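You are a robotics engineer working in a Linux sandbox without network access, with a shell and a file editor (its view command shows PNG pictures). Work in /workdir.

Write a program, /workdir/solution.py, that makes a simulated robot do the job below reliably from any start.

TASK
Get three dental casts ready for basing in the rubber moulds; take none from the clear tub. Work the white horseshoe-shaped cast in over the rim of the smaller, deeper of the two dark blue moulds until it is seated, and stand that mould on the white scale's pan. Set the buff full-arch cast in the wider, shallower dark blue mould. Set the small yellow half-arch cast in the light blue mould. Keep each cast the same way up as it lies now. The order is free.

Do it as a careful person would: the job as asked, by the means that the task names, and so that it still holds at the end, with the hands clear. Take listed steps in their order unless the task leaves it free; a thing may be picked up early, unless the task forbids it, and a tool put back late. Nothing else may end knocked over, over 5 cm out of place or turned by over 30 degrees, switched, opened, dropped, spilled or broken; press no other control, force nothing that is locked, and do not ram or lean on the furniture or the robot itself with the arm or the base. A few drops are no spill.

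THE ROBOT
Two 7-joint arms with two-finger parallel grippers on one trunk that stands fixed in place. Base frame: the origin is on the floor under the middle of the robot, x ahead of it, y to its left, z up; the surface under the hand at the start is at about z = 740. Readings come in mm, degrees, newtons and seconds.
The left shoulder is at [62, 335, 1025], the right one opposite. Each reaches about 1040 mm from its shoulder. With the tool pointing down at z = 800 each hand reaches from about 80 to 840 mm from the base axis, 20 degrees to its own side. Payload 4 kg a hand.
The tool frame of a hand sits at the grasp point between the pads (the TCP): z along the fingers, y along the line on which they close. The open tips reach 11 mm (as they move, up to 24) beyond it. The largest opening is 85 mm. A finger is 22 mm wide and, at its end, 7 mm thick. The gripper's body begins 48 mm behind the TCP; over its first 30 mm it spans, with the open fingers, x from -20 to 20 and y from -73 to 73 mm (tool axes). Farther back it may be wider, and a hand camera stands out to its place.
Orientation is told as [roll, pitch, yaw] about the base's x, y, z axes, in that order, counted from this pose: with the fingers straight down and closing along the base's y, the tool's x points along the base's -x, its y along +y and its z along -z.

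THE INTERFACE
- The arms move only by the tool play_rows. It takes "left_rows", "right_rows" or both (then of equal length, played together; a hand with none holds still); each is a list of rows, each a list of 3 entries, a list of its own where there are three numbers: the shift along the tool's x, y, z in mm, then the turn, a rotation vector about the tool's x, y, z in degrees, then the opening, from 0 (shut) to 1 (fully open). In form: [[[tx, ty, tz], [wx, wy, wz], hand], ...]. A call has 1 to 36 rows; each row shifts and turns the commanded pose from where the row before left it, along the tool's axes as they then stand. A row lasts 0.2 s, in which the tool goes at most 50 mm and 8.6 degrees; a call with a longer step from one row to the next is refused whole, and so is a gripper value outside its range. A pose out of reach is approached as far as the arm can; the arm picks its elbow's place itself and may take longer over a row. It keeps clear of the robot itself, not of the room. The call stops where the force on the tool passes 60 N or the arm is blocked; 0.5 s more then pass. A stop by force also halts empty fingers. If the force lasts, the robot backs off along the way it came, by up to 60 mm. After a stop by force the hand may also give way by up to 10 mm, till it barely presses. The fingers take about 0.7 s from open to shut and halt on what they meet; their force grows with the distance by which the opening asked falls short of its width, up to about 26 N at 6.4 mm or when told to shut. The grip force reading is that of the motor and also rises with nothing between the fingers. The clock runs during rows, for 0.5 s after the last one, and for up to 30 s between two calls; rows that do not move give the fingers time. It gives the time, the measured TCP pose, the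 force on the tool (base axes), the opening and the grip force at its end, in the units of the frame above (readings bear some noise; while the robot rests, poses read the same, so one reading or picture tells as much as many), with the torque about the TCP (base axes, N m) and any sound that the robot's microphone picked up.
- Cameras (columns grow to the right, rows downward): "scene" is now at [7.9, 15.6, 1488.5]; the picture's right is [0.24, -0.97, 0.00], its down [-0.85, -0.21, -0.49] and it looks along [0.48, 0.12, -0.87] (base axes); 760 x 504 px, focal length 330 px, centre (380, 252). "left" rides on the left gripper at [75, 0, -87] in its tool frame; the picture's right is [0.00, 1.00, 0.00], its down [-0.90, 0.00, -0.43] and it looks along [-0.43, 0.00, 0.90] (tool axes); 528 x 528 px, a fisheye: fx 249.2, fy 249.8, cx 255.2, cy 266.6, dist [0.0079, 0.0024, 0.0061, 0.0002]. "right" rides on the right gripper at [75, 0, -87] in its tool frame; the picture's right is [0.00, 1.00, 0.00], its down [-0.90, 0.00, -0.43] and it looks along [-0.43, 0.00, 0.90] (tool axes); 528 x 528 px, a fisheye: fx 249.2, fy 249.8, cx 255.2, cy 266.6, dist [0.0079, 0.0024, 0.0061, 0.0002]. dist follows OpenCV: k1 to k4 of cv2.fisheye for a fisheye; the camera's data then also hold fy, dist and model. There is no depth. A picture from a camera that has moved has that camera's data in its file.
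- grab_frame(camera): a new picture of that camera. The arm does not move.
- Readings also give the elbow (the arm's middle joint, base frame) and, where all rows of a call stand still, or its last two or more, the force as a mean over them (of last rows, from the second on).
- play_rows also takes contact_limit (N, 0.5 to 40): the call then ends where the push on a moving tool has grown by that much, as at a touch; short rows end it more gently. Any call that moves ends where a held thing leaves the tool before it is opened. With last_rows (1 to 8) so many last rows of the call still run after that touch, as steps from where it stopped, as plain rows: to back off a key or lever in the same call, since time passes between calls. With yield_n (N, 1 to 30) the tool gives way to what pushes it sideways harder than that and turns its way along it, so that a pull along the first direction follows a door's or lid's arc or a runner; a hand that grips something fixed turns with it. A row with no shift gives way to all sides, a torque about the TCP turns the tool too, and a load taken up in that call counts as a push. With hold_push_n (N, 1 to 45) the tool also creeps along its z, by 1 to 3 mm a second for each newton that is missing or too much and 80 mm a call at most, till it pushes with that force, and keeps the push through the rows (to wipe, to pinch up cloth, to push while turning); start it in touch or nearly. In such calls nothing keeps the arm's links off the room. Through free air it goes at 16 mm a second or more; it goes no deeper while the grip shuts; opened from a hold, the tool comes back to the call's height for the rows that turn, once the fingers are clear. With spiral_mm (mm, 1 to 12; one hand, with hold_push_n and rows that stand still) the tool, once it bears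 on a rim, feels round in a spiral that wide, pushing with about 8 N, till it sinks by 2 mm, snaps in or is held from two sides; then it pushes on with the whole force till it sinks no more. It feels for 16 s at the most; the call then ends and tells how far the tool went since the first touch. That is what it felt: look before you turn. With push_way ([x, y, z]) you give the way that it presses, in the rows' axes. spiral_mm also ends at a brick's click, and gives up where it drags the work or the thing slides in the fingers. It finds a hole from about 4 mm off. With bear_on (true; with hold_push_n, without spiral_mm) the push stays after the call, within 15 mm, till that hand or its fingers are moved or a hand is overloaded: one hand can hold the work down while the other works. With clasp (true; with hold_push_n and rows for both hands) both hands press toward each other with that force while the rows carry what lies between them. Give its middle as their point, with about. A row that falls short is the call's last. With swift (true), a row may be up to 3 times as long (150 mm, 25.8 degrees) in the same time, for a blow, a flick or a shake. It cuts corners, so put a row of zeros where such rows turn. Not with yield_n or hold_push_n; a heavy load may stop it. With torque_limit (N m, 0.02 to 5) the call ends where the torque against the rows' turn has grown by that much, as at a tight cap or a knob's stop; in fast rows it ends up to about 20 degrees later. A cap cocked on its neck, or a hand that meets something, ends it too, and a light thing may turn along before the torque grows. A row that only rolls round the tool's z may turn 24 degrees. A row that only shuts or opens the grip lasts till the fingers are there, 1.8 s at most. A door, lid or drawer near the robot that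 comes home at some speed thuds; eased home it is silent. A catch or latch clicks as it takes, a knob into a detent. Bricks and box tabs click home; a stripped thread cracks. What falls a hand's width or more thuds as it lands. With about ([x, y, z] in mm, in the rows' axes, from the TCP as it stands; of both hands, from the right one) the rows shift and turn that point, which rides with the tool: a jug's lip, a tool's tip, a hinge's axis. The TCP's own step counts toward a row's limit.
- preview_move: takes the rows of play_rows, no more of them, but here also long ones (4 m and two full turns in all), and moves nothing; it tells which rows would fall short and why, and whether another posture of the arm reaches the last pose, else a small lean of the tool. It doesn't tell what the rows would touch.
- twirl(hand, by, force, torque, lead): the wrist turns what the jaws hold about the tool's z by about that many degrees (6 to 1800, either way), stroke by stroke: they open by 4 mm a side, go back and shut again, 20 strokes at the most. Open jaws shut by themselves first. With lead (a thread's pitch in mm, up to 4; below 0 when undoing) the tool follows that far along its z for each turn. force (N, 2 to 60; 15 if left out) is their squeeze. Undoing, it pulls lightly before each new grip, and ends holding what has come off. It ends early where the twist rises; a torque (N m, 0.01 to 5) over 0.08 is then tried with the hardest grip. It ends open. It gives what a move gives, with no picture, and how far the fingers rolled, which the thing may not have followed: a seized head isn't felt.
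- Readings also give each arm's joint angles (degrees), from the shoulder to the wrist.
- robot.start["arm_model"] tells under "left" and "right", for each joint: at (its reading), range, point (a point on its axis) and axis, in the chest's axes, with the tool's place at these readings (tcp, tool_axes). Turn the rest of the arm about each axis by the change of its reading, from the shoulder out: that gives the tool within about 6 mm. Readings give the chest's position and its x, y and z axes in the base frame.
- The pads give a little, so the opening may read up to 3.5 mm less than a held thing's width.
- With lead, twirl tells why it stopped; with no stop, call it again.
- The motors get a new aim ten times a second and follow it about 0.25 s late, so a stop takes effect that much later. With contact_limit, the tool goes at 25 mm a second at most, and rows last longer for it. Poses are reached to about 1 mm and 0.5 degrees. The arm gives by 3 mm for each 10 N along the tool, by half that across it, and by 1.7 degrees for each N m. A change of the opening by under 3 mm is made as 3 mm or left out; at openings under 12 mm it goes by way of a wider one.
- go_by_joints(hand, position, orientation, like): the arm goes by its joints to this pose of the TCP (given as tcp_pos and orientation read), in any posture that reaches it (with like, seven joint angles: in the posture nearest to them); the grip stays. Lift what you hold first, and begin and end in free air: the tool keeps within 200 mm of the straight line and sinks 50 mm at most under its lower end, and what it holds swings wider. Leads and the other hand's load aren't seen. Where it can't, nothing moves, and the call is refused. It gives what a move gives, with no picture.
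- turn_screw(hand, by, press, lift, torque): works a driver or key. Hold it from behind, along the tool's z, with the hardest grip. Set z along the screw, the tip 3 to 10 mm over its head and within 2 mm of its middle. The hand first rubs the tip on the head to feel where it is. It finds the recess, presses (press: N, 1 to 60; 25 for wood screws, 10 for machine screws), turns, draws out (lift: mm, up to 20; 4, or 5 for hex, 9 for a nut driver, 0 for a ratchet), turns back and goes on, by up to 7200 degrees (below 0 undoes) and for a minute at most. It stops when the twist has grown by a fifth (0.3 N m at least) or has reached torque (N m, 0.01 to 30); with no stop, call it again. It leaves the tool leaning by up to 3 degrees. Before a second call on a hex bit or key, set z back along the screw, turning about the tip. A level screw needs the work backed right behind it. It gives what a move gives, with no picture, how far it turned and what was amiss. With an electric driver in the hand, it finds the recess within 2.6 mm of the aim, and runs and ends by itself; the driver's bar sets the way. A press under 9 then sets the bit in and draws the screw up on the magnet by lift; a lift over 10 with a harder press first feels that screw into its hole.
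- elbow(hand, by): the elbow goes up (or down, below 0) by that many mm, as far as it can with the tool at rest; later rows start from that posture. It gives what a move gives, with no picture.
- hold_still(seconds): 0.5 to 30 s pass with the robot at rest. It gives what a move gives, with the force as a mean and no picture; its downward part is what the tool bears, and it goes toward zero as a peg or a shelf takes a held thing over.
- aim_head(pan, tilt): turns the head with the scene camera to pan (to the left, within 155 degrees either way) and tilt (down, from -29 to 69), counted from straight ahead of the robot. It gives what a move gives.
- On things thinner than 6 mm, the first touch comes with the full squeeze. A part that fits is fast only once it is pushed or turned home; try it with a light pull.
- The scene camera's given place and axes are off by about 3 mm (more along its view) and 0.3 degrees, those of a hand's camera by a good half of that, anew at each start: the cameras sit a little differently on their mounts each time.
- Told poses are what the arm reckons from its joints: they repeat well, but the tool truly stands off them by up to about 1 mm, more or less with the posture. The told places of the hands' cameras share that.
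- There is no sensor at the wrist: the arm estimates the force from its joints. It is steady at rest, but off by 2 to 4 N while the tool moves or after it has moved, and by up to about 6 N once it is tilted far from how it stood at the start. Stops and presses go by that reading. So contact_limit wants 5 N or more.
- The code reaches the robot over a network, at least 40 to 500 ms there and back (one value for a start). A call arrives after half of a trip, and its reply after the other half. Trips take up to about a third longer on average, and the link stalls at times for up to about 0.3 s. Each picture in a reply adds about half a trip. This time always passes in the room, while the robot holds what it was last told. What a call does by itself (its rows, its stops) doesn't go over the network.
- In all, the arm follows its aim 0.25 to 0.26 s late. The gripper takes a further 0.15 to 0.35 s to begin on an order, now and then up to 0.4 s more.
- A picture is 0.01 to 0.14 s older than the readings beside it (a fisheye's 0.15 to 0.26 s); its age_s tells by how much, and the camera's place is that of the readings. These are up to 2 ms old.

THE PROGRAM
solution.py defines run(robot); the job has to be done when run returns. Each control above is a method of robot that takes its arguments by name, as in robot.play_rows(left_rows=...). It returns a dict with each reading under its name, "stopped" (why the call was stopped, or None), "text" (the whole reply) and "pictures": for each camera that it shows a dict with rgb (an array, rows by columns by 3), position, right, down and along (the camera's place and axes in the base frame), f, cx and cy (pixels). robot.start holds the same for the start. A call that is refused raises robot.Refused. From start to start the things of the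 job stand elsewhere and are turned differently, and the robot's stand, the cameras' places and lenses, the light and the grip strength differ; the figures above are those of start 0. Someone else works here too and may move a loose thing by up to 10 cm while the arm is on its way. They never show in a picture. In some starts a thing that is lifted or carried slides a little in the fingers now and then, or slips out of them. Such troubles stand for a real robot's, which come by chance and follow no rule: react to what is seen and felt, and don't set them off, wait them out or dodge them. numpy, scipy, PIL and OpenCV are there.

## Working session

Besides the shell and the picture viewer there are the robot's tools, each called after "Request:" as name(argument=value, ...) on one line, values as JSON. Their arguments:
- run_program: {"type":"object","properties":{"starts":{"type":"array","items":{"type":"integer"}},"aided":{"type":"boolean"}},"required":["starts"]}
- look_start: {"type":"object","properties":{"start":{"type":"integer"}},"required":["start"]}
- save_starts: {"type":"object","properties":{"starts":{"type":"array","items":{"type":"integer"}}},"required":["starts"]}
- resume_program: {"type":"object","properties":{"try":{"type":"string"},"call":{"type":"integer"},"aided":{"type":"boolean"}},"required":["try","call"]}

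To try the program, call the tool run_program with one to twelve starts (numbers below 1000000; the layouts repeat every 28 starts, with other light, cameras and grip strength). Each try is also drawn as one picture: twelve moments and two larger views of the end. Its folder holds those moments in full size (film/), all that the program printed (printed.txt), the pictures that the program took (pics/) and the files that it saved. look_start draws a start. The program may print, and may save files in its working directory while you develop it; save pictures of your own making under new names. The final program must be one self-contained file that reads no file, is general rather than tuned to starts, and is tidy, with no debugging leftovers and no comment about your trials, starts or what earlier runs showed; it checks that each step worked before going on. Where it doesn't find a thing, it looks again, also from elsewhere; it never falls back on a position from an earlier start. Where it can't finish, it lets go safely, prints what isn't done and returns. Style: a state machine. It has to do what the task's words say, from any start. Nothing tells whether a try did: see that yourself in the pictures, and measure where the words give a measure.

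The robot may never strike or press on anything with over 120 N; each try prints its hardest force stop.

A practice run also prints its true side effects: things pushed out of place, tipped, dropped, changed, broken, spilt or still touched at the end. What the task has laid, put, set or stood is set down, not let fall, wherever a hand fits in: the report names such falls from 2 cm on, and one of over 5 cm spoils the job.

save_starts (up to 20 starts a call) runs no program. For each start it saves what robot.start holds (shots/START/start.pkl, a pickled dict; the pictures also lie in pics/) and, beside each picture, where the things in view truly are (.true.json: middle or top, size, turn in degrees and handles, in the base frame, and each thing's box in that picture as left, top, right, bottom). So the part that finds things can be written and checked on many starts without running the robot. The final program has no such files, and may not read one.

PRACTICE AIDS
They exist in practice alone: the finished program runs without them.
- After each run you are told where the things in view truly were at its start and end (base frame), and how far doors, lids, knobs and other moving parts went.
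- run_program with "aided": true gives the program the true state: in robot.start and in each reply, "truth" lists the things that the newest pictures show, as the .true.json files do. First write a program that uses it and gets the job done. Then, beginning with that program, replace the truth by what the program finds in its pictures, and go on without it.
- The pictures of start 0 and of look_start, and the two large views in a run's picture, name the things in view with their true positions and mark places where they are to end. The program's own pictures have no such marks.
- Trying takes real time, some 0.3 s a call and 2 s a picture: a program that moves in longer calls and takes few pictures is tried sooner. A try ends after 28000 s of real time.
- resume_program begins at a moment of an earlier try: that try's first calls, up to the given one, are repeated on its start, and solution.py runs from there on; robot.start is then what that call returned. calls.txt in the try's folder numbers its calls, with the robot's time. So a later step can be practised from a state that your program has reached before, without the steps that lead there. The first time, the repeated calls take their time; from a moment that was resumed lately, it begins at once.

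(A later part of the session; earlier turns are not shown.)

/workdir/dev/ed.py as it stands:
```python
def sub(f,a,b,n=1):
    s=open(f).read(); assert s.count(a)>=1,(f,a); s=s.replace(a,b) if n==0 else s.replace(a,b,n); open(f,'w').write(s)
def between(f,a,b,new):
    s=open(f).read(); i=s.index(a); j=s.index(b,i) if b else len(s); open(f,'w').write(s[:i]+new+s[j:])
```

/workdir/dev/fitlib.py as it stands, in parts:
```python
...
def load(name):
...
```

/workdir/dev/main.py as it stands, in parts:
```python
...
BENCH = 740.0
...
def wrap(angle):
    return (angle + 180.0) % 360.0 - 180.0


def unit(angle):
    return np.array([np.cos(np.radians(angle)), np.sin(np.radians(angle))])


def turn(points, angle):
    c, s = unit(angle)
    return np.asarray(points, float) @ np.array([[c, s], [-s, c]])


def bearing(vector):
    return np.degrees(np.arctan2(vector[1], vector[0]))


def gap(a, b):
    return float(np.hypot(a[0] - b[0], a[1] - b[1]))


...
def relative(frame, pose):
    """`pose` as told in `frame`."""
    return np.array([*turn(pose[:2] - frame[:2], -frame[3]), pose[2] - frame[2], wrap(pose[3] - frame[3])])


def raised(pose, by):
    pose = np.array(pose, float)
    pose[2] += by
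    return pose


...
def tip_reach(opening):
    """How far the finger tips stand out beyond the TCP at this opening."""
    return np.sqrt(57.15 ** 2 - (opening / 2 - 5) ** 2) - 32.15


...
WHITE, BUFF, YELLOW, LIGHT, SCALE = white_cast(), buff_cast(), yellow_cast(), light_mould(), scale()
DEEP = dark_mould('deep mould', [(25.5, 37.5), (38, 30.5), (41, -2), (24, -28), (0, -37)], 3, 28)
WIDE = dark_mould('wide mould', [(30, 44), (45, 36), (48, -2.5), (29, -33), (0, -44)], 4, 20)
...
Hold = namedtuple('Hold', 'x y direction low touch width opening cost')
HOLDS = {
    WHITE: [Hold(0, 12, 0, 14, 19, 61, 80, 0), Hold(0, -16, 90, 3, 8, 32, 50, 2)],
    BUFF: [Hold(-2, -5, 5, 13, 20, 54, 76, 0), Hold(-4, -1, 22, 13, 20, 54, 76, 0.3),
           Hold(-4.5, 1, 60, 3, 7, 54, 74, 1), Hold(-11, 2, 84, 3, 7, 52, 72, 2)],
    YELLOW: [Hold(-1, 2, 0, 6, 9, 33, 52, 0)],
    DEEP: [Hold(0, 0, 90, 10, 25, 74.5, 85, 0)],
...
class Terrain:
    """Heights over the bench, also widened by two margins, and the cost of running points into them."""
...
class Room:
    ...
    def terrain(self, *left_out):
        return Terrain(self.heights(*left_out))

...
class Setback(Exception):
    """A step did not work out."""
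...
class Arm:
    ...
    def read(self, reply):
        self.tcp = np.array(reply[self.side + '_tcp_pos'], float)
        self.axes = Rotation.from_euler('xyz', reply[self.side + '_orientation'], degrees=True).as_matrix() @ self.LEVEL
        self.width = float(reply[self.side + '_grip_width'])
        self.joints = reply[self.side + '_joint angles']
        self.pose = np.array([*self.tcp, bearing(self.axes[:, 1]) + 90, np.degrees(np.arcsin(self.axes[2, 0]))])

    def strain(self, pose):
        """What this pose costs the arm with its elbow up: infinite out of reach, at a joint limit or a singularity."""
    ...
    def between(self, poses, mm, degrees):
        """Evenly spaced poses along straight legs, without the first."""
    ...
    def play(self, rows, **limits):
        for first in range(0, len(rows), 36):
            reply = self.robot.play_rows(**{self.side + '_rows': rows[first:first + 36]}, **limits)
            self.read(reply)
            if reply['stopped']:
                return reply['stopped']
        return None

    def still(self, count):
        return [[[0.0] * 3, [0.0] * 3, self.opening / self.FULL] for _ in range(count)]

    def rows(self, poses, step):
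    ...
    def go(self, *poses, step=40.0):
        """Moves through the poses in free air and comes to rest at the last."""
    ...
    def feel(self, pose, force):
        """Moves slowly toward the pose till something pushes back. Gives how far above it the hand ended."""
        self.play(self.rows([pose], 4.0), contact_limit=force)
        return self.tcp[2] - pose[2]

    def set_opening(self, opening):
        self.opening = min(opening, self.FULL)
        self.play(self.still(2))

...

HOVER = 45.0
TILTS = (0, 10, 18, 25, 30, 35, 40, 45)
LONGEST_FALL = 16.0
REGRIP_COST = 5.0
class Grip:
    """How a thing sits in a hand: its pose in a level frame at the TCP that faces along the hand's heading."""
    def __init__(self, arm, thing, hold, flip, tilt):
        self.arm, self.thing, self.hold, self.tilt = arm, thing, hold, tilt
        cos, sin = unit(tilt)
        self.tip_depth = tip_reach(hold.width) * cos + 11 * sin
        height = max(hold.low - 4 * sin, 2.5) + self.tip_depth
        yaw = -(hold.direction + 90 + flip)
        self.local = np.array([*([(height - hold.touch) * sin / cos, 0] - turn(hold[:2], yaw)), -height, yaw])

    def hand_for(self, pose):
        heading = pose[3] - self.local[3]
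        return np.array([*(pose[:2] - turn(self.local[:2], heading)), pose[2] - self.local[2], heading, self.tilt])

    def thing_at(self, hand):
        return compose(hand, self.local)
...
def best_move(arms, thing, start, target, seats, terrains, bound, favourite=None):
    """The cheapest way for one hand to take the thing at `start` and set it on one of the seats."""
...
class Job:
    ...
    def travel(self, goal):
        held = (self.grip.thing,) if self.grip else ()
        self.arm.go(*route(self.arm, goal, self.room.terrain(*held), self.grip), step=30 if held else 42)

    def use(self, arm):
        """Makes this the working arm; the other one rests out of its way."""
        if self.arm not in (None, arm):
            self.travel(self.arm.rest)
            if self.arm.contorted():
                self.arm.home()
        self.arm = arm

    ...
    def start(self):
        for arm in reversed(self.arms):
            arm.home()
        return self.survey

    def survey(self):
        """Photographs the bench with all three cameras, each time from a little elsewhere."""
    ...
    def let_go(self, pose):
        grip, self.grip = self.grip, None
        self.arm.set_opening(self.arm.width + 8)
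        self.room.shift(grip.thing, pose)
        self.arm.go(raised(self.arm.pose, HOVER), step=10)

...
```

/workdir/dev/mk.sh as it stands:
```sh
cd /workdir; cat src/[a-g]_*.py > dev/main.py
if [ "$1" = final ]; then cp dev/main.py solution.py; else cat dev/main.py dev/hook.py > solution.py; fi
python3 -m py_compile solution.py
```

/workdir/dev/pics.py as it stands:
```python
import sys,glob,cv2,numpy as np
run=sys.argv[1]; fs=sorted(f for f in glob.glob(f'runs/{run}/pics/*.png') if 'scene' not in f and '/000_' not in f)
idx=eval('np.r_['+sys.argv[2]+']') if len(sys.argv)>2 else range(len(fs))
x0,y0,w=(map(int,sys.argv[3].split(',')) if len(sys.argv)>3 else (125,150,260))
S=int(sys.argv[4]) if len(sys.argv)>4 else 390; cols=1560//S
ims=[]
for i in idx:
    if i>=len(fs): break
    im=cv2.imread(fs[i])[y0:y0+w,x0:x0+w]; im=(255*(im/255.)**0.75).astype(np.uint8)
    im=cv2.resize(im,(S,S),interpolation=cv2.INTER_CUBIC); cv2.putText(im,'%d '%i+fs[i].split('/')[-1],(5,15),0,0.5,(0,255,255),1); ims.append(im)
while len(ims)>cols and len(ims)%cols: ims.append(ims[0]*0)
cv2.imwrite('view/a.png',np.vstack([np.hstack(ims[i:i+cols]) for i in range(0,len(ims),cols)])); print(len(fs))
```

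```bash
cd /workdir && python3 - <<'E'
exec(open('dev/ed.py').read())
F='src/f_plan.py'
between(F,"        cos, sin = unit(tilt)\n","\n    def hand_for",'''        cos, sin = unit(tilt)
        reach = tip_reach(hold.width)
        self.tip_depth = reach * cos + PAD / 2 * sin
        low = max(hold.low - 4 * sin, 2.0)
        rise = hold.touch - low
        behind = rise * sin / cos
        ahead = min(rise * cos / max(sin, 1e-6), PAD / cos - behind)
        contact = reach * sin - PAD / 2 * cos + (ahead - behind) / 2
        yaw = -(hold.direction + 90 + flip)
        self.local = np.array([*([contact, 0] - turn(hold[:2], yaw)), -low - self.tip_depth, yaw])
''')
sub(F,"HOVER = 45.0\n","HOVER = 45.0\nPAD = 22.0\n")
E
sh dev/mk.sh
cat > dev/exp_tail.py <<'E'

import time
TN={WHITE:'white lower cast',BUFF:'buff upper cast',YELLOW:'numbered yellow part cast',DEEP:'medium base former',WIDE:'large base former',LIGHT:'small base former'}
out=open('log.txt','w')
def P(*a): print(*[np.round(x,1).tolist() if isinstance(x,np.ndarray) else round(float(x),1) if isinstance(x,(float,np.floating)) else x for x in a],file=out,flush=True)
class X(Job):
    def truth(s,sh):
        for cam in (s.arm.side,'scene'):
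            for t in s.robot.grab_frame(camera=cam)['truth']:
                if t['name']==TN[sh]:
                    return np.array([*t['centre'][:2],t['foot_top_z'][0],t['yaw']],float),t['tilt']
        raise Setback('no truth')
    def mv(s,sh,pose):
        for _ in range(3):
            cur=s.room.poses[sh]
            if gap(cur,pose)<25 and abs(wrap(cur[3]-pose[3]))<20: return
            T=s.room.terrain(sh); m=best_move(s.arms,sh,cur,None,[(pose,0)],(T,T),100,s.arm)
            if not m.grip:
                mid=np.array([*pose[:3],cur[3]+wrap(pose[3]-cur[3])/2]); m=best_move(s.arms,sh,cur,None,[(mid,0)],(T,T),100,s.arm)
            g=m.grip; s.use(g.arm); a=s.arm; a.set_opening(g.hold.opening); h=g.hand_for(cur)
            s.travel(raised(h,HOVER)); a.go(h,step=12); a.set_opening(0); s.grip=g; a.go(raised(h,20),step=12)
            h=g.hand_for(m.seat); s.travel(raised(h,HOVER)); a.go(raised(h,1),step=12); s.let_go(m.seat); s.room.poses[sh]=s.truth(sh)[0]
    def trial(s,arm,sh,hold,flip,tilt):
        g=Grip(arm,sh,hold,flip,tilt); cur=s.room.poses[sh]; h=g.hand_for(cur)
        if max(arm.strain(h),arm.strain(raised(h,30)))>15: P('skip',hold[:5],flip,tilt); return
        s.use(arm); arm.set_opening(hold.opening); s.travel(raised(h,30)); arm.go(raised(h,12),step=12); left=arm.feel(h,9); arm.set_opening(0); w=arm.width
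        st=arm.play(arm.rows([raised(h,15)],8)+arm.rows([arm.pose],8)[:0]+arm.still(2)); 
        st=st or arm.play([[[8.,0,0],[0,0,0],0],[[-16.,0,0],[0,0,0],0],[[8.,0,0],[0,0,0],0]]+arm.still(1))
        p,ti=s.truth(sh); e=relative(arm.pose,p)-g.local; e[3]=wrap(e[3])
        P(sh.name[:4],list(hold[:5]),'flip',flip,'tilt',tilt,'left',left,'w',w,arm.width,'moved',e.round().astype(int),'t',ti,'LOST' if st or arm.width<0.6*hold.width else '')
        arm.feel(raised(h,0.5),7); arm.set_opening(hold.opening); arm.go(raised(h,30),step=12); s.room.poses[sh]=s.truth(sh)[0]
    def touch(s,arm,x,y,hd,tilt,op):
        s.use(arm); arm.set_opening(op); c,sn=unit(tilt); d=tip_reach(op)*c+11*sn; h=np.array([x,y,BENCH+d,hd,tilt])
        s.travel(raised(h,40)); arm.go(raised(h,6),step=12)
        f0=np.array(s.robot.hold_still(seconds=0.5)[arm.side+'_ft_force'])
        r=s.robot.play_rows(**{arm.side+'_rows':arm.rows([raised(h,-8)],1.0)},contact_limit=6); arm.read(r)
        f=np.array(s.robot.hold_still(seconds=0.5)[arm.side+'_ft_force'])
        P('touch',arm.side,x,y,hd,tilt,op,'dz',arm.tcp[2]-h[2],'F',f-f0); arm.go(raised(h,40),step=12)
E
cat > dev/exp1.py <<'E'
def run(robot):
    s=X(robot); s.start(); s.survey(); L,R=s.arms
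    for a,x,y,hd,t,op in [(L,600,250,0,0,55),(L,600,250,0,0,33),(L,600,250,90,0,55),(L,600,250,-90,15,55),(L,350,230,120,0,55),(L,350,230,120,10,55),(L,350,230,-60,0,55),(L,780,220,0,15,55),(L,780,220,0,25,55),(L,780,220,0,35,55),(R,600,230,45,25,55),(R,600,230,45,35,55),(R,600,230,45,45,55),(R,370,0,45,0,55)]:
        s.touch(a,x,y,hd,t,op)
    spot=(590,245)
    H=lambda x,y,d,lo,to,w:Hold(x,y,d,lo,to,w,w+21,0)
    groups=[[H(-2,-5,5,13,20,54),H(0,-13,5,13,20,54),H(0,-11,5,3,6,60)],[H(-4,-1,22,13,20,54),H(-2,-6,22,13,20,54),H(-2,-5,22,3,6,56)],
            [H(2,-16,-14,13,20,56),H(0,-12,-12,3,6,62)],[H(-4.5,1,60,3,6,54),H(-3,-2,50,8,14,50),H(-3,-2,50,13,18,48)],[H(-11,2,84,3,6,52),H(-12,2,90,8,13,46),H(-10,0,90,13,18,40)],[H(6,-2,128,3,6,68),H(7,-5,130,13,19,58)]]
    for grp in groups:
        for flip in (0,180):
            yaw=45-(grp[0].direction+90+flip)
            for hold in grp:
                for arm,tilt in ((R,30),)+(((L,0),) if flip==0 else ()):
                    try:
                        s.mv(BUFF,np.array([*spot,BENCH,wrap(yaw)])); s.trial(arm,BUFF,hold,flip,tilt)
                    except Setback as e:
                        P('setback',e); s.grip=None; s.arm.set_opening(85); s.arm.go(raised(s.arm.pose,40)); s.room.poses[BUFF]=s.truth(BUFF)[0]
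E
cat dev/main.py dev/exp_tail.py dev/exp1.py > solution.py; python3 -m py_compile solution.py
```

```text
(no output)
```

Request:
run_program(starts=[13], aided=true)

```text
start 13: the program crashed; ended at 172 s after 81 calls; force stops 0; side effects: none; picture: runs/012_start13/film.png
truly, at the start (base frame, mm): white lower cast middle [452.0, 88.0, 752.0], turned 156.0 degrees; medium base former middle [576.0, 98.0, 754.0], turned 154.0 degrees; kitchen scale pan top [558.0, -200.0, 758.0], turned -90.0 degrees; buff upper cast middle [841.0, 88.0, 754.0], turned -97.0 degrees; large base former middle [801.0, -11.0, 750.0], turned 9.0 degrees; numbered yellow part cast middle [363.0, 323.0, 751.0], turned 29.0 degrees; small base former middle [626.0, -39.0, 756.0], turned -95.0 degrees; kitchen scale middle [540.0, -200.0, 749.0], turned -90.0 degrees; kitchen scale tare button middle [454.0, -255.0, 759.0], slid to -0.0 (shut 0.0, open 2.0); hollow printed model middle [406.0, 393.0, 754.0], turned -90.0 degrees; yellow cast scrap middle [595.0, 424.0, 778.0], turned -130.0 degrees; yellow cast scrap middle [578.0, 445.0, 774.0], turned -121.0 degrees; white cast scrap middle [542.0, 456.0, 767.0], turned -66.0 degrees; blue impression tray middle [601.0, 471.0, 782.0], turned 139.0 degrees; yellow upper cast middle [585.0, 433.0, 757.0], turned 33.0 degrees; buff cast scrap middle [574.0, 467.0, 765.0], turned -144.0 degrees
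truly, at the end (base frame, mm): white lower cast middle [452.0, 88.0, 752.0], turned 156.0 degrees; medium base former middle [576.0, 98.0, 754.0], turned 154.0 degrees; kitchen scale pan top [558.0, -200.0, 758.0], turned -90.0 degrees; buff upper cast middle [841.0, 88.0, 754.0], turned -97.0 degrees; large base former middle [801.0, -11.0, 750.0], turned 9.0 degrees; numbered yellow part cast middle [363.0, 323.0, 751.0], turned 29.0 degrees; small base former middle [626.0, -39.0, 756.0], turned -95.0 degrees; separator bottle middle [835.0, 250.0, 805.0], turned -90.0 degrees; separator bottle cap middle [835.0, 250.0, 866.0], turned -90.0 degrees; pumice jar lid middle [740.0, 90.0, 811.0], turned -90.0 degrees; pumice jar middle [740.0, 90.0, 777.0], turned -90.0 degrees; yellow cast scrap middle [652.0, 454.0, 754.0], turned -147.0 degrees; yellow cast scrap middle [595.0, 424.0, 778.0], turned -130.0 degrees; yellow upper cast middle [585.0, 433.0, 757.0], turned 33.0 degrees; yellow cast scrap middle [578.0, 445.0, 774.0], turned -121.0 degrees; clear tub middle [604.0, 465.0, 774.0], turned -148.0 degrees
truly, parts that move: kitchen scale tare button slides from 0 (shut) to 2 (open) mm: -0 at the start, -0 to -0 on the way, -0 at the end; collet ring turns from 0 (shut) to 60 (open) degrees: 0 at the start, 0 to 0 on the way, 0 at the end
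Traceback (most recent call last):
  File "solution.py", line 1290, in run
    s.touch(a,x,y,hd,t,op)
    ~~~~~~~^^^^^^^^^^^^^^^
  File "solution.py", line 1282, in touch
    s.travel(raised(h,40)); arm.go(raised(h,6),step=12)
    ~~~~~~~~^^^^^^^^^^^^^^
  File "solution.py", line 976, in travel
    self.arm.go(*route(self.arm, goal, self.room.terrain(*held), self.grip), step=30 if held else 42)
                 ~~~~~^^^^^^^^^^^^^^^^^^^^^^^^^^^^^^^^^^^^^^^^^^^^^^^^^^^^^
  File "solution.py", line 933, in route
    raise Setback(f'the {arm.side} arm has no way to its goal')
<run_path>.Setback: the left arm has no way to its goal
```

```bash
cd /workdir && cat runs/012_start13/log.txt
```

```text
touch left 600 250 0 0 55 dz -0.8 F [-0.1, -0.4, 0.1]
touch left 600 250 0 0 33 dz -0.7 F [-0.4, 0.3, 0.9]
touch left 600 250 90 0 55 dz -0.5 F [1.7, -0.2, 0.9]
touch left 600 250 -90 15 55 dz -1.0 F [-1.0, -0.4, 0.2]
touch left 350 230 120 0 55 dz -0.6 F [-0.3, 0.6, 0.2]
touch left 350 230 120 10 55 dz -0.5 F [0.3, 0.4, 0.1]
touch left 350 230 -60 0 55 dz -0.8 F [-0.9, 1.0, -0.9]
touch left 780 220 0 15 55 dz -1.1 F [0.5, 0.1, -0.4]
touch left 780 220 0 25 55 dz -1.0 F [-0.7, 0.3, -0.1]
```

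```bash
cd /workdir && python3 - <<'E'
exec(open('dev/ed.py').read())
between('dev/exp1.py',"    for a,x,y,hd,t,op in","    spot=","    s.touch(R,600,230,45,35,55)\n")
E
cat dev/main.py dev/exp_tail.py dev/exp1.py > solution.py; python3 -m py_compile solution.py
```

```text
(no output)
```

Request:
run_program(starts=[13], aided=true)

```text
start 13: the program ran to its end; ended at 1432 s after 801 calls; force stops 0; side effects: none; picture: runs/013_start13/film.png
truly, at the start (base frame, mm): white lower cast middle [452.0, 88.0, 752.0], turned 156.0 degrees; medium base former middle [576.0, 98.0, 754.0], turned 154.0 degrees; kitchen scale pan top [558.0, -200.0, 758.0], turned -90.0 degrees; buff upper cast middle [841.0, 88.0, 754.0], turned -97.0 degrees; large base former middle [801.0, -11.0, 750.0], turned 9.0 degrees; numbered yellow part cast middle [363.0, 323.0, 751.0], turned 29.0 degrees; small base former middle [626.0, -39.0, 756.0], turned -95.0 degrees; kitchen scale middle [540.0, -200.0, 749.0], turned -90.0 degrees; kitchen scale tare button middle [454.0, -255.0, 759.0], slid to -0.0 (shut 0.0, open 2.0); hollow printed model middle [406.0, 393.0, 754.0], turned -90.0 degrees; yellow cast scrap middle [595.0, 424.0, 778.0], turned -130.0 degrees; yellow cast scrap middle [578.0, 445.0, 774.0], turned -121.0 degrees; white cast scrap middle [542.0, 456.0, 767.0], turned -66.0 degrees; blue impression tray middle [601.0, 471.0, 782.0], turned 139.0 degrees; yellow upper cast middle [585.0, 433.0, 757.0], turned 33.0 degrees; buff cast scrap middle [574.0, 467.0, 765.0], turned -144.0 degrees
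truly, at the end (base frame, mm): white lower cast middle [452.0, 88.0, 752.0], turned 156.0 degrees; medium base former middle [576.0, 98.0, 754.0], turned 154.0 degrees; kitchen scale pan top [558.0, -200.0, 758.0], turned -90.0 degrees; buff upper cast middle [589.0, 243.0, 754.0], turned 7.0 degrees; large base former middle [801.0, -11.0, 750.0], turned 9.0 degrees; numbered yellow part cast middle [363.0, 323.0, 751.0], turned 29.0 degrees; small base former middle [626.0, -39.0, 756.0], turned -95.0 degrees; yellow cast scrap middle [595.0, 424.0, 778.0], turned -130.0 degrees; yellow upper cast middle [585.0, 433.0, 757.0], turned 33.0 degrees; pumice jar lid middle [740.0, 90.0, 811.0], turned -90.0 degrees; pumice jar middle [740.0, 90.0, 777.0], turned -90.0 degrees; yellow cast scrap middle [578.0, 445.0, 774.0], turned -121.0 degrees; white cast scrap middle [542.0, 456.0, 767.0], turned -66.0 degrees; blue impression tray middle [601.0, 471.0, 782.0], turned 139.0 degrees; yellow cast scrap middle [652.0, 454.0, 754.0], turned -147.0 degrees; clear tub middle [604.0, 465.0, 774.0], turned -148.0 degrees
truly, parts that move: kitchen scale tare button slides from 0 (shut) to 2 (open) mm: -0 at the start, -0 to -0 on the way, -0 at the end; collet ring turns from 0 (shut) to 60 (open) degrees: 0 at the start, 0 to 0 on the way, 0 at the end
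```

```bash
cd /workdir && cat runs/013_start13/log.txt
```

```text
touch right 600 230 45 35 55 dz -0.1 F [1.7, 2.0, -0.3]
buff [-2, -5, 5, 13, 20] flip 0 tilt 30 left 0.3 w 54.3 54.3 moved [0, 1, -1, 0] t 0 
buff [-2, -5, 5, 13, 20] flip 0 tilt 0 left 0.1 w 54.7 54.7 moved [0, 1, 0, -1] t 0 
buff [0, -13, 5, 13, 20] flip 0 tilt 30 left -0.4 w 54.7 54.7 moved [0, 1, 0, -1] t 1 
buff [0, -13, 5, 13, 20] flip 0 tilt 0 left 0.0 w 56.2 56.2 moved [1, 1, -1, 0] t 1 
buff [0, -11, 5, 3, 6] flip 0 tilt 30 left -0.6 w 58.5 58.5 moved [0, 0, 0, 0] t 0 
buff [0, -11, 5, 3, 6] flip 0 tilt 0 left 0.5 w 59.3 59.3 moved [0, 0, 0, 1] t 0 
buff [-2, -5, 5, 13, 20] flip 180 tilt 30 left -0.0 w 53.2 53.2 moved [0, -2, -1, -1] t 1 
buff [0, -13, 5, 13, 20] flip 180 tilt 30 left -0.3 w 53.6 53.6 moved [1, 1, -2, -5] t 1 
buff [0, -11, 5, 3, 6] flip 180 tilt 30 left -0.3 w 55.9 55.9 moved [-2, 1, -2, -6] t 1 
buff [-4, -1, 22, 13, 20] flip 0 tilt 30 left 0.6 w 52.1 52.1 moved [0, 0, -1, 1] t 0 
buff [-4, -1, 22, 13, 20] flip 0 tilt 0 left 0.1 w 52.1 52.1 moved [0, 0, -1, 0] t 0 
buff [-2, -6, 22, 13, 20] flip 0 tilt 30 left -0.2 w 51.7 50.9 moved [0, 1, -2, -3] t 1 
buff [-2, -6, 22, 13, 20] flip 0 tilt 0 left 0.6 w 52.1 51.7 moved [-1, -1, -1, 0] t 0 
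buff [-2, -5, 22, 3, 6] flip 0 tilt 30 left 0.8 w 55.9 55.9 moved [0, 0, -1, 0] t 0 
buff [-2, -5, 22, 3, 6] flip 0 tilt 0 left -0.1 w 55.9 55.9 moved [0, -1, 0, 1] t 1 
buff [-4, -1, 22, 13, 20] flip 180 tilt 30 left -0.3 w 50.5 50.5 moved [-1, 1, -1, -1] t 0 
buff [-2, -6, 22, 13, 20] flip 180 tilt 30 left 1.1 w 51.7 50.9 moved [1, 0, -3, 1] t 3 
buff [-2, -5, 22, 3, 6] flip 180 tilt 30 left -0.4 w 55.5 55.5 moved [1, 1, 0, 0] t 0 
buff [2, -16, -14, 13, 20] flip 0 tilt 30 left 0.7 w 59.7 59.7 moved [1, 1, -1, -1] t 0 
buff [2, -16, -14, 13, 20] flip 0 tilt 0 left -0.2 w 60.4 60.4 moved [0, -1, -1, 0] t 0 
buff [0, -12, -12, 3, 6] flip 0 tilt 30 left 0.6 w 61.2 60.8 moved [2, 1, -5, -2] t 3 
buff [0, -12, -12, 3, 6] flip 0 tilt 0 left 0.1 w 61.2 61.2 moved [0, 0, -5, -2] t 3 
buff [2, -16, -14, 13, 20] flip 180 tilt 30 left -1.0 w 61.2 61.2 moved [0, 0, 1, 0] t 0 
buff [0, -12, -12, 3, 6] flip 180 tilt 30 left 0.5 w 60.8 59.7 moved [-2, -1, -9, -5] t 8 
buff [-4.5, 1, 60, 3, 6] flip 0 tilt 30 left -0.3 w 53.6 53.6 moved [0, -1, 0, -1] t 0 
buff [-4.5, 1, 60, 3, 6] flip 0 tilt 0 left -0.8 w 54.3 54.3 moved [-1, -2, 0, -1] t 0 
buff [-3, -2, 50, 8, 14] flip 0 tilt 30 left 0.4 w 50.2 39.1 moved [3, 4, -12, -12] t 0 LOST
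buff [-3, -2, 50, 8, 14] flip 0 tilt 0 left -0.1 w 51.3 51.3 moved [0, 0, -4, -1] t 3 
buff [-3, -2, 50, 13, 18] flip 0 tilt 30 left 0.3 w 48.3 24.7 moved [3, 3, -14, -13] t 0 LOST
buff [-3, -2, 50, 13, 18] flip 0 tilt 0 left 0.7 w 48.3 48.3 moved [-1, -1, -1, 0] t 0 
buff [-4.5, 1, 60, 3, 6] flip 180 tilt 30 left 0.3 w 53.2 53.2 moved [0, 1, 0, -3] t 0 
buff [-3, -2, 50, 8, 14] flip 180 tilt 30 left -0.2 w 55.1 55.1 moved [0, 0, 0, 1] t 0 
buff [-3, -2, 50, 13, 18] flip 180 tilt 30 left 0.2 w 46.4 46.0 moved [2, 0, -7, -6] t 5 
buff [-11, 2, 84, 3, 6] flip 0 tilt 30 left -0.8 w 52.8 52.8 moved [0, 1, 1, 1] t 0 
buff [-11, 2, 84, 3, 6] flip 0 tilt 0 left -0.3 w 52.4 52.4 moved [-1, 0, 0, -1] t 1 
buff [-12, 2, 90, 8, 13] flip 0 tilt 30 left -0.2 w 17.5 10.3 moved [10, 16, -14, -50] t 0 LOST
buff [-12, 2, 90, 8, 13] flip 0 tilt 0 left 0.1 w 20.1 20.1 moved [10, 13, -2, -62] t 0 LOST
buff [-10, 0, 90, 13, 18] flip 0 tilt 30 left 0.5 w 12.5 12.5 moved [12, 17, -5, -50] t 1 LOST
buff [-10, 0, 90, 13, 18] flip 0 tilt 0 left 0.4 w 14.4 14.1 moved [9, 14, -6, -41] t 1 LOST
buff [-11, 2, 84, 3, 6] flip 180 tilt 30 left -0.3 w 47.5 47.5 moved [3, 0, -6, -6] t 3 
buff [-12, 2, 90, 8, 13] flip 180 tilt 30 left -0.1 w 13.7 13.3 moved [17, -13, -6, -70] t 3 LOST
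setback the left arm was stopped: stopped in row 11 (left hand): the held thing left the tool; the commanded pose is now the measured one
setback the left arm was stopped: stopped in row 7 (left hand): the held thing left the tool; the commanded pose is now the measured one
buff [6, -2, 128, 3, 6] flip 0 tilt 0 left 0.3 w 65.7 65.7 moved [0, -3, -4, 1] t 2 
buff [7, -5, 130, 13, 19] flip 0 tilt 30 left -0.3 w 63.1 62.7 moved [1, 0, -1, 1] t 1 
buff [7, -5, 130, 13, 19] flip 0 tilt 0 left -0.2 w 63.1 63.1 moved [0, -2, -1, 0] t 1 
setback the left arm was stopped: stopped in row 9 (left hand): the held thing left the tool; the commanded pose is now the measured one
buff [7, -5, 130, 13, 19] flip 180 tilt 30 left 0.3 w 63.5 63.5 moved [0, 0, 0, 0] t 0 
```

```bash
cd /workdir && cat > dev/t8.py <<'E'
import sys,pickle,glob,json; exec(open('dev/main.py').read())
class R: start=pickle.load(open('shots/13/start.pkl','rb'))
arms=[Arm(R,'left'),Arm(R,'right')]
T=Terrain(np.zeros((520,520),np.float32))
fs=sorted(glob.glob('runs/013_start13/pics/*.json'))[-24:]
for f in fs:
    if 'true' in f: continue
    p=json.load(open(f)); print(f[-14:],np.round(p['position']),round(bearing(-np.array(p['down']))))
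for cur,to in ((-25,-173),(-173,7),(45,-173)):
  for fav in arms:
    m=best_move(arms,BUFF,np.array([590,245,740.,cur]),None,[(np.array([590,245,740.,to]),0)],(T,T),100,fav); print(cur,to,m.grip and (m.grip.arm.side,m.grip.hold,m.grip.tilt,m.cost))
E
python3 dev/t8.py | tail -20; python3 dev/pics.py 013_start13 -14:-4 100,130,320 310
```

```text
760_right.json [595. 248. 914.] 41
/770_left.json [644. 184. 943.] -49
/779_left.json [657. 257. 928.] 24
/790_left.json [607. 177. 908.] -78
/798_left.json [642. 296. 860.] 43
/802_left.json [641. 296. 879.] 43
811_right.json [600. 259. 902.] 45
815_right.json [599. 258. 917.] 45
/824_left.json [641. 302. 875.] 46
/828_left.json [641. 301. 890.] 46
/838_left.json [663. 212. 929.] -27
/848_left.json [549. 310. 907.] 119
857_right.json [608. 252. 902.] 47
861_right.json [608. 250. 918.] 47
-25 -173 ('left', Hold(x=-2, y=-5, direction=5, low=13, touch=20, width=54, opening=76, cost=0), 0, np.float64(1.5))
-25 -173 ('left', Hold(x=-2, y=-5, direction=5, low=13, touch=20, width=54, opening=76, cost=0), 0, np.float64(3.5))
-173 7 ('left', Hold(x=-2, y=-5, direction=5, low=13, touch=20, width=54, opening=76, cost=0), 0, np.float64(1.5))
-173 7 ('left', Hold(x=-2, y=-5, direction=5, low=13, touch=20, width=54, opening=76, cost=0), 0, np.float64(3.5))
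45 -173 ('left', Hold(x=-2, y=-5, direction=5, low=13, touch=20, width=54, opening=76, cost=0), 0, np.float64(1.5))
45 -173 ('left', Hold(x=-2, y=-5, direction=5, low=13, touch=20, width=54, opening=76, cost=0), 0, np.float64(3.5))
116
```

View /workdir/view/a.png

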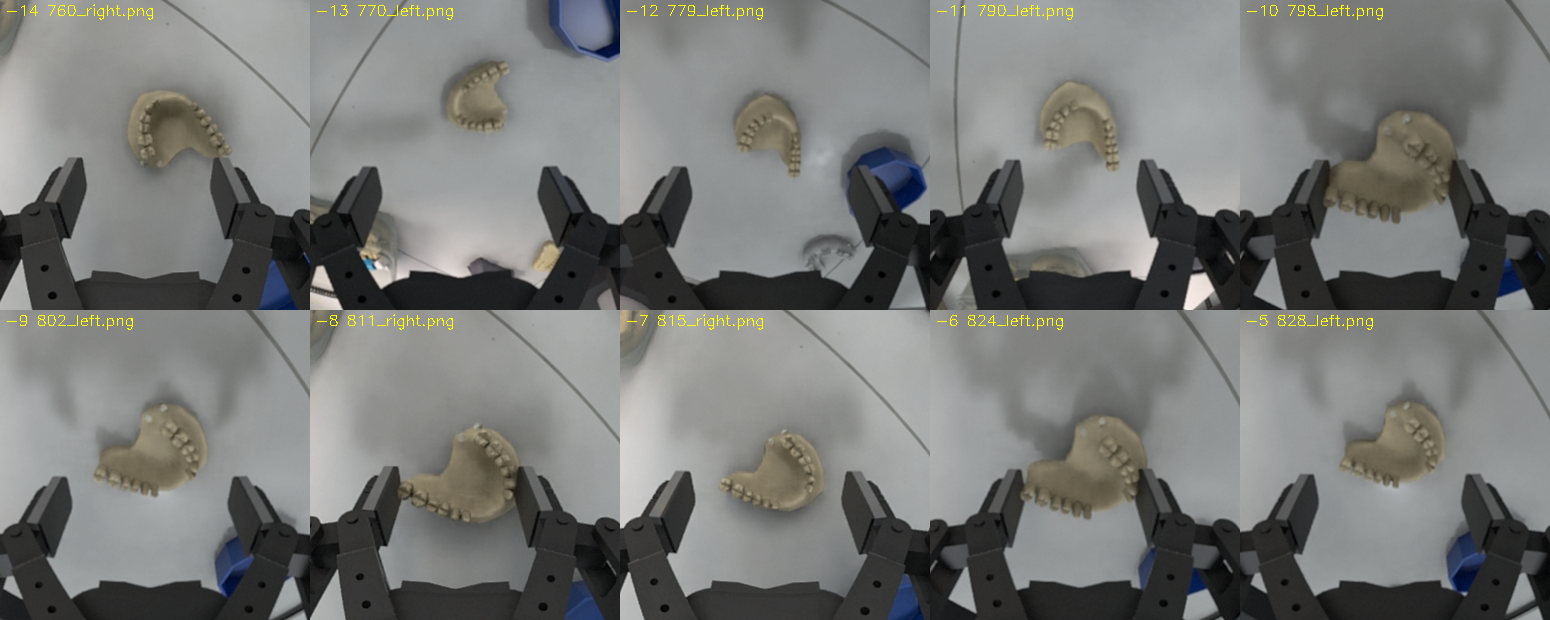

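```bash
cd /workdir && cat >> dev/exp_tail.py <<'E'
    def trial2(s,sh,hold,flip,lat,dz=0,tilt=0,arm=None):
        arm=arm or s.arms[0]; g=Grip(arm,sh,hold,flip,tilt); cur=s.room.poses[sh]; h=g.hand_for(cur)
        h[:2]+=turn([0,lat],cur[3]+hold.direction); h[2]+=dz
        if max(arm.strain(h),arm.strain(raised(h,30)))>15: return 'skip'
        s.use(arm); arm.set_opening(hold.opening); s.travel(raised(h,30)); arm.go(h,step=10); arm.set_opening(0); w=arm.width
        loc=relative(h,cur); sw=-30*np.sign(wrap(h[3])); up=raised(h,45)
        st=arm.play(arm.rows([up],12)+arm.still(3)) or arm.play(arm.rows([up+[0,-40,0,sw,0],up],30)+arm.still(12))
        p,ti=s.truth(sh); e=relative(arm.pose,p)-loc; e[3]=wrap(e[3]); r='%.0f>%.0f %s t%d%s'%(w,arm.width,e.round().astype(int).tolist(),ti,' LOST' if st or arm.width<0.6*hold.width else '')
        if 'LOST' not in r: arm.go(raised(h,12),step=15); arm.feel(raised(h,0.5),7); arm.set_opening(hold.opening)
        else: arm.set_opening(hold.opening)
        arm.go(raised(h,45),step=15); s.room.poses[sh]=s.truth(sh)[0]; return r
E
cat > dev/exp2.py <<'E'
def run(robot):
    s=X(robot); s.start(); s.survey(); L,R=s.arms
    H=lambda x,y,d,lo,to,w:Hold(x,y,d,lo,to,w,w+21,0)
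    HOLDS[BUFF]=[H(-4,-1,22,13,20,52),H(-2,-5,22,3,6,56),H(-2,-5,5,13,20,54)._replace(cost=3)]
    def series(sh,holds,spot,yaw,cases):
      for hold in holds:
        for flip in (0,180):
            res=[]
            for lat,dz in cases:
                try:
                    if gap(s.room.poses[sh],spot)>30 or abs(wrap(s.room.poses[sh][3]-yaw))>20: s.mv(sh,np.array([*spot,BENCH,yaw]))
                    res.append(s.trial2(sh,hold,flip,lat,dz))
                except Setback as e:
                    res.append('setback'); s.grip=None; s.arm.set_opening(85); s.arm.go(raised(s.arm.pose,40)); s.room.poses[sh]=s.truth(sh)[0]
            P(sh.name[:4],list(hold[:4]),flip,' | '.join(res))
    s.arm=None
    series(BUFF,[H(-2,-5,5,13,20,54),H(0,-11,5,13,20,56),H(-4,-1,22,13,20,52),H(-2,-5,22,3,6,56),H(2,-16,-14,13,20,60),H(-4.5,1,60,3,6,54),H(7,-5,130,13,19,63)],(600,250),0,[(-3,0),(0,1),(3,0)])
    s.mv(YELLOW,np.array([470,250,BENCH,0]))
    series(YELLOW,[H(-1,2,0,6,9,33),H(-1,2,0,3,6,33),H(-1,-3,0,3,6,33)],(470,250),0,[(-3,0),(0,1.5),(3,0)])
E
cat dev/main.py dev/exp_tail.py dev/exp2.py > solution.py; python3 -m py_compile solution.py
```

```text
(no output)
```

Request:
run_program(starts=[13], aided=true)

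```text
start 13: the program crashed; ended at 950 s after 551 calls; force stops 0; side effects: none; picture: runs/014_start13/film.png
truly, at the start (base frame, mm): white lower cast middle [452.0, 88.0, 752.0], turned 156.0 degrees; medium base former middle [576.0, 98.0, 754.0], turned 154.0 degrees; kitchen scale pan top [558.0, -200.0, 758.0], turned -90.0 degrees; buff upper cast middle [841.0, 88.0, 754.0], turned -97.0 degrees; large base former middle [801.0, -11.0, 750.0], turned 9.0 degrees; numbered yellow part cast middle [363.0, 323.0, 751.0], turned 29.0 degrees; small base former middle [626.0, -39.0, 756.0], turned -95.0 degrees; kitchen scale middle [540.0, -200.0, 749.0], turned -90.0 degrees; kitchen scale tare button middle [454.0, -255.0, 759.0], slid to -0.0 (shut 0.0, open 2.0); hollow printed model middle [406.0, 393.0, 754.0], turned -90.0 degrees; yellow cast scrap middle [595.0, 424.0, 778.0], turned -130.0 degrees; yellow cast scrap middle [578.0, 445.0, 774.0], turned -121.0 degrees; white cast scrap middle [542.0, 456.0, 767.0], turned -66.0 degrees; blue impression tray middle [601.0, 471.0, 782.0], turned 139.0 degrees; yellow upper cast middle [585.0, 433.0, 757.0], turned 33.0 degrees; buff cast scrap middle [574.0, 467.0, 765.0], turned -144.0 degrees
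truly, at the end (base frame, mm): white lower cast middle [452.0, 88.0, 752.0], turned 156.0 degrees; medium base former middle [626.0, 63.0, 754.0], turned 152.0 degrees; kitchen scale pan top [558.0, -200.0, 758.0], turned -90.0 degrees; buff upper cast middle [595.0, 225.0, 754.0], turned 3.0 degrees; large base former middle [801.0, -11.0, 750.0], turned 9.0 degrees; numbered yellow part cast middle [372.0, 330.0, 751.0], turned 7.0 degrees; small base former middle [626.0, -39.0, 756.0], turned -95.0 degrees; hollow printed model middle [406.0, 393.0, 754.0], turned -90.0 degrees; printed arch model middle [438.0, 512.0, 751.0], turned -90.0 degrees; white cast scrap middle [542.0, 456.0, 767.0], turned -66.0 degrees; yellow cast scrap middle [578.0, 445.0, 774.0], turned -121.0 degrees; yellow upper cast middle [585.0, 433.0, 757.0], turned 33.0 degrees; yellow cast scrap middle [595.0, 424.0, 778.0], turned -130.0 degrees; buff cast scrap middle [574.0, 467.0, 765.0], turned -144.0 degrees; green putty bite block middle [567.0, 482.0, 754.0], turned -147.0 degrees; yellow cast scrap middle [572.0, 494.0, 772.0], turned -146.0 degrees
truly, parts that move: kitchen scale tare button slides from 0 (shut) to 2 (open) mm: -0 at the start, -0 to -0 on the way, -0 at the end; collet ring turns from 0 (shut) to 60 (open) degrees: 0 at the start, 0 to 0 on the way, 0 at the end
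Traceback (most recent call last):
  File "solution.py", line 1315, in run
    s.mv(YELLOW,np.array([470,250,BENCH,0]))
    ~~~~^^^^^^^^^^^^^^^^^^^^^^^^^^^^^^^^^^^^
  File "solution.py", line 1269, in mv
    s.travel(raised(h,HOVER)); a.go(h,step=12); a.set_opening(0); s.grip=g; a.go(raised(h,20),step=12)
                                                                            ~~~~^^^^^^^^^^^^^^^^^^^^^^
  File "solution.py", line 771, in go
    raise Setback(f'the {self.side} arm was stopped: {stopped}')
<run_path>.Setback: the left arm was stopped: stopped in row 2 (left hand): the held thing left the tool; the commanded pose is now the measured one
```

```bash
cd /workdir && cat runs/014_start13/log.txt
```

```text
buff [-2, -5, 5, 13] 0 55>3 [17, 5, -44, 13] t0 LOST | 54>54 [1, 2, -1, -2] t1 | 54>54 [-1, 2, 0, -2] t0
buff [-2, -5, 5, 13] 180 55>29 [7, -2, -44, -4] t0 LOST | 54>54 [0, -1, -1, -2] t1 | 54>53 [-1, -1, -7, -3] t5
buff [0, -11, 5, 13] 0 56>56 [1, 0, 0, -1] t0 | 54>54 [-1, 0, -2, -4] t1 | setback
buff [0, -11, 5, 13] 180 56>56 [0, -1, 0, -2] t0 | 54>54 [2, 0, -1, -4] t1 | 56>44 [5, -10, -46, -11] t0 LOST
buff [-4, -1, 22, 13] 0 52>52 [0, 1, -1, -1] t1 | 52>52 [0, 0, 0, 0] t1 | 52>52 [0, 2, 0, 0] t0
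buff [-4, -1, 22, 13] 180 52>32 [8, -1, -44, 3] t0 LOST | 51>50 [1, -1, -2, -2] t2 | 51>50 [0, 0, -3, -3] t1
buff [-2, -5, 22, 3] 0 56>56 [0, 0, 0, -1] t0 | 56>56 [0, 1, 0, 0] t0 | 56>56 [1, 1, -1, 0] t0
buff [-2, -5, 22, 3] 180 56>56 [-1, 0, -1, 1] t0 | 56>56 [-1, 0, 0, 0] t0 | 56>56 [1, 0, -1, 0] t0
buff [2, -16, -14, 13] 0 60>60 [1, -1, 0, 0] t1 | 60>60 [0, 0, 0, 0] t0 | 61>61 [1, 0, -1, 0] t1
buff [2, -16, -14, 13] 180 60>60 [0, 0, -1, 1] t0 | 60>31 [4, 5, -45, -9] t0 LOST | 60>60 [0, 0, -2, 0] t0
buff [-4.5, 1, 60, 3] 0 52>52 [2, 0, 0, -1] t0 | 54>0 [6, 12, -46, 2] t0 LOST | 54>54 [0, 0, 1, 0] t0
buff [-4.5, 1, 60, 3] 180 52>52 [-1, 0, -1, -1] t0 | 54>3 [22, -44, -44, -4] t0 LOST | 54>43 [-2, -15, -45, -19] t0 LOST
buff [7, -5, 130, 13] 0 63>63 [1, 1, -1, 0] t0 | 63>63 [0, 1, 0, 1] t0 | 63>26 [-28, -21, -45, -8] t0 LOST
buff [7, -5, 130, 13] 180 64>64 [1, -1, -1, -1] t0 | 63>63 [0, -1, 0, 0] t0 | 64>27 [-3, -7, -45, 4] t0 LOST
```

```bash
cd /workdir && cat >> dev/exp_tail.py <<'E'
    def probe(s,sh,hold,lows):
        arm=s.arms[0]; s.use(arm); res=[]; arm.set_opening(hold.opening)
        for low in lows:
            cur=s.room.poses[sh]
            hs=[Grip(arm,sh,hold._replace(low=low,touch=low+3),f,0).hand_for(cur) for f in (0,180)]; h=min(hs,key=lambda h:abs(wrap(h[3])))
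            if gap(h,arm.pose)>8 or abs(wrap(h[3]-arm.pose[3]))>8: arm.go(raised(arm.pose,max(0,800-arm.tcp[2])),step=15); s.travel(raised(h,30))
            arm.go(h,step=12); z=arm.tcp[2]; arm.opening=0; r=robot_.play_rows(left_rows=arm.still(4)); arm.read(r); w=arm.width; dz=arm.tcp[2]-z
            arm.set_opening(hold.opening); p,ti=s.truth(sh); s.room.poses[sh]=p
            res.append('%g: %.1f%s%s'%(low,w,' ^%.1f'%dz if abs(dz)>0.4 else '',' m%.0f/%.0f'%(gap(p,cur),wrap(p[3]-cur[3])) if gap(p,cur)>3 or abs(wrap(p[3]-cur[3]))>3 else ''))
        arm.go(raised(arm.pose,40),step=15); P(sh.name[:4],list(hold[:3]),' | '.join(res))
E
cat > dev/exp3.py <<'E'
def run(robot):
    global robot_; robot_=robot
    s=X(robot); s.start(); s.survey(); L,R=s.arms
    H=lambda x,y,d,lo,to,w:Hold(x,y,d,lo,to,w,min(w+21,85),0)
    HOLDS[BUFF]=[H(-2,-5,22,3,6,56)]; HOLDS[YELLOW]=[H(-1,2,0,2,5,33)]
    def series(sh,holds,spot,lows):
        for hold in holds:
            try:
                if spot and gap(s.room.poses[sh],spot)>40: s.mv(sh,np.array([*spot,BENCH,s.room.poses[sh][3]]))
                s.probe(sh,hold,lows)
            except Setback as e:
                P('setback',e); s.grip=None; s.arm.set_opening(85); s.arm.go(raised(s.arm.pose,40)); s.room.poses[sh]=s.truth(sh)[0]
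    series(WHITE,[H(0,12,0,0,0,62),H(0,-16,90,0,0,30)],None,[2,5,8,11,13,15,17,19])
    series(BUFF,[H(2,-16,-14,0,0,60),H(0,-11,5,0,0,57),H(-2,-5,22,0,0,55),H(-3,-2,42,0,0,54),H(-4.5,1,60,0,0,54),H(-11,2,84,0,0,52),H(7,-5,130,0,0,65),H(4,-9,150,0,0,65)],(620,250),[2,4,6,9,12,15,17,19,21])
    series(YELLOW,[H(-1,2,0,0,0,33),H(-1,-6,-12,0,0,33),H(-1,10,8,0,0,33),H(0,-12,15,0,0,33),H(4,0,96,0,0,64)],(470,250),[2,3.5,5,7,10,13])
E
cat dev/main.py dev/exp_tail.py dev/exp3.py > solution.py; python3 -m py_compile solution.py
```

```text
(no output)
```

Request:
run_program(starts=[13], aided=true)

```text
start 13: the program ran to its end; ended at 851 s after 603 calls; force stops 2, the hardest at 60 N; side effects: none; picture: runs/015_start13/film.png
truly, at the start (base frame, mm): white lower cast middle [452.0, 88.0, 752.0], turned 156.0 degrees; medium base former middle [576.0, 98.0, 754.0], turned 154.0 degrees; kitchen scale pan top [558.0, -200.0, 758.0], turned -90.0 degrees; buff upper cast middle [841.0, 88.0, 754.0], turned -97.0 degrees; large base former middle [801.0, -11.0, 750.0], turned 9.0 degrees; numbered yellow part cast middle [363.0, 323.0, 751.0], turned 29.0 degrees; small base former middle [626.0, -39.0, 756.0], turned -95.0 degrees; kitchen scale middle [540.0, -200.0, 749.0], turned -90.0 degrees; kitchen scale tare button middle [454.0, -255.0, 759.0], slid to -0.0 (shut 0.0, open 2.0); hollow printed model middle [406.0, 393.0, 754.0], turned -90.0 degrees; yellow cast scrap middle [595.0, 424.0, 778.0], turned -130.0 degrees; yellow cast scrap middle [578.0, 445.0, 774.0], turned -121.0 degrees; white cast scrap middle [542.0, 456.0, 767.0], turned -66.0 degrees; blue impression tray middle [601.0, 471.0, 782.0], turned 139.0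 degrees; yellow upper cast middle [585.0, 433.0, 757.0], turned 33.0 degrees; buff cast scrap middle [574.0, 467.0, 765.0], turned -144.0 degrees
truly, at the end (base frame, mm): white lower cast middle [412.0, 63.0, 752.0], turned 122.0 degrees; medium base former middle [576.0, 98.0, 754.0], turned 154.0 degrees; kitchen scale pan top [558.0, -200.0, 758.0], turned -90.0 degrees; buff upper cast middle [636.0, 257.0, 754.0], turned 156.0 degrees; large base former middle [801.0, -11.0, 750.0], turned 9.0 degrees; numbered yellow part cast middle [475.0, 195.0, 751.0], turned -15.0 degrees; small base former middle [626.0, -39.0, 756.0], turned -95.0 degrees; hollow printed model middle [406.0, 393.0, 754.0], turned -90.0 degrees; yellow cast scrap middle [595.0, 424.0, 778.0], turned -130.0 degrees; yellow upper cast middle [585.0, 433.0, 757.0], turned 33.0 degrees; white cast scrap middle [542.0, 456.0, 767.0], turned -66.0 degrees; yellow cast scrap middle [578.0, 445.0, 774.0], turned -121.0 degrees; buff cast scrap middle [574.0, 467.0, 765.0], turned -144.0 degrees; blue impression tray middle [601.0, 471.0, 782.0], turned 139.0 degrees; pumice jar lid middle [740.0, 90.0, 811.0], turned -90.0 degrees; clear tub middle [604.0, 465.0, 774.0], turned -148.0 degrees
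truly, parts that move: kitchen scale tare button slides from 0 (shut) to 2 (open) mm: -0 at the start, -0 to -0 on the way, -0 at the end; collet ring turns from 0 (shut) to 60 (open) degrees: 0 at the start, 0 to 0 on the way, 0 at the end
```

```bash
cd /workdir && cat runs/015_start13/log.txt
```

```text
whit [0, 12, 0] 2: 69.5 ^0.5 m3/0 | 5: 63.5 ^3.9 | 8: 63.5 ^3.4 | 11: 63.5 ^1.1 | 13: 61.6 | 15: 60.8 | 17: 60.0 | 19: 0.0 ^7.5 m21/-3
setback the left arm fell short of its goal
buff [2, -16, -14] 2: 61.6 ^3.8 | 4: 61.9 ^6.3 | 6: 61.9 ^5.2 | 9: 61.9 ^3.9 m3/-2 | 12: 61.9 ^1.0 | 15: 60.0 | 17: 59.7 | 19: 58.9 | 21: 58.1
buff [0, -11, 5] 2: 59.3 ^0.5 | 4: 58.9 | 6: 58.5 | 9: 57.8 | 12: 56.2 | 15: 55.1 | 17: 54.0 | 19: 53.2 | 21: 52.8
buff [-2, -5, 22] 2: 55.9 | 4: 55.5 | 6: 55.5 | 9: 52.8 ^2.2 | 12: 52.8 ^2.3 | 15: 51.7 | 17: 50.9 | 19: 50.2 | 21: 49.0
buff [-3, -2, 42] 2: 55.9 | 4: 55.5 | 6: 55.5 | 9: 50.5 ^4.2 | 12: 55.5 | 15: 49.8 | 17: 48.6 | 19: 47.9 | 21: 46.7 ^1.0
buff [-4.5, 1, 60] 2: 54.3 | 4: 53.6 | 6: 53.2 | 9: 47.1 ^2.9 m3/-12 | 12: 46.4 ^3.3 m3/-5 | 15: 46.4 ^4.3 m3/-10 | 17: 43.7 ^2.8 m4/-5 | 19: 40.7 ^2.4 m4/-4 | 21: 40.3 m4/-2
buff [-11, 2, 84] 2: 52.4 | 4: 52.1 | 6: 40.3 ^4.1 m25/-70 | 9: 20.5 ^2.0 m30/-71 | 12: 16.7 ^3.1 m26/-75 | 15: 16.7 ^2.1 m22/-52 | 17: 16.3 ^0.5 m22/-51 | 19: 0.0 ^10.7 m16/-46 | 21: 0.0 ^8.9 m15/-40
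buff [7, -5, 130] 2: 65.7 ^3.3 | 4: 65.7 ^4.7 | 6: 66.1 ^3.9 | 9: 66.1 ^0.5 | 12: 63.8 | 15: 63.1 | 17: 62.3 | 19: 61.9 ^0.5 | 21: 61.2
buff [4, -9, 150] 2: 67.3 ^1.6 | 4: 66.1 ^2.6 | 6: 65.7 ^2.6 | 9: 65.4 ^0.5 | 12: 65.0 | 15: 63.8 | 17: 63.1 | 19: 62.7 | 21: 0.0 ^12.5 m17/-1
yell [-1, 2, 0] 2: 32.7 | 3.5: 33.1 | 5: 32.7 | 7: 0.0 ^14.1 m5/-2 | 10: 0.0 ^11.3 m9/-4 | 13: 0.0 ^7.6 m6/2
setback the left arm fell short of its goal
yell [-1, 10, 8] 2: 34.6 | 3.5: 33.8 ^-0.8 | 5: 32.7 ^0.6 m3/3 | 7: 17.9 ^6.8 m13/6 | 10: 0.0 ^10.3 m13/6 | 13: 0.0 ^7.6 m9/12
setback the left arm was stopped: stopped in row 5 (left hand): the held thing left the tool; the commanded pose is now the measured one
setback the left arm fell short of its goal
```

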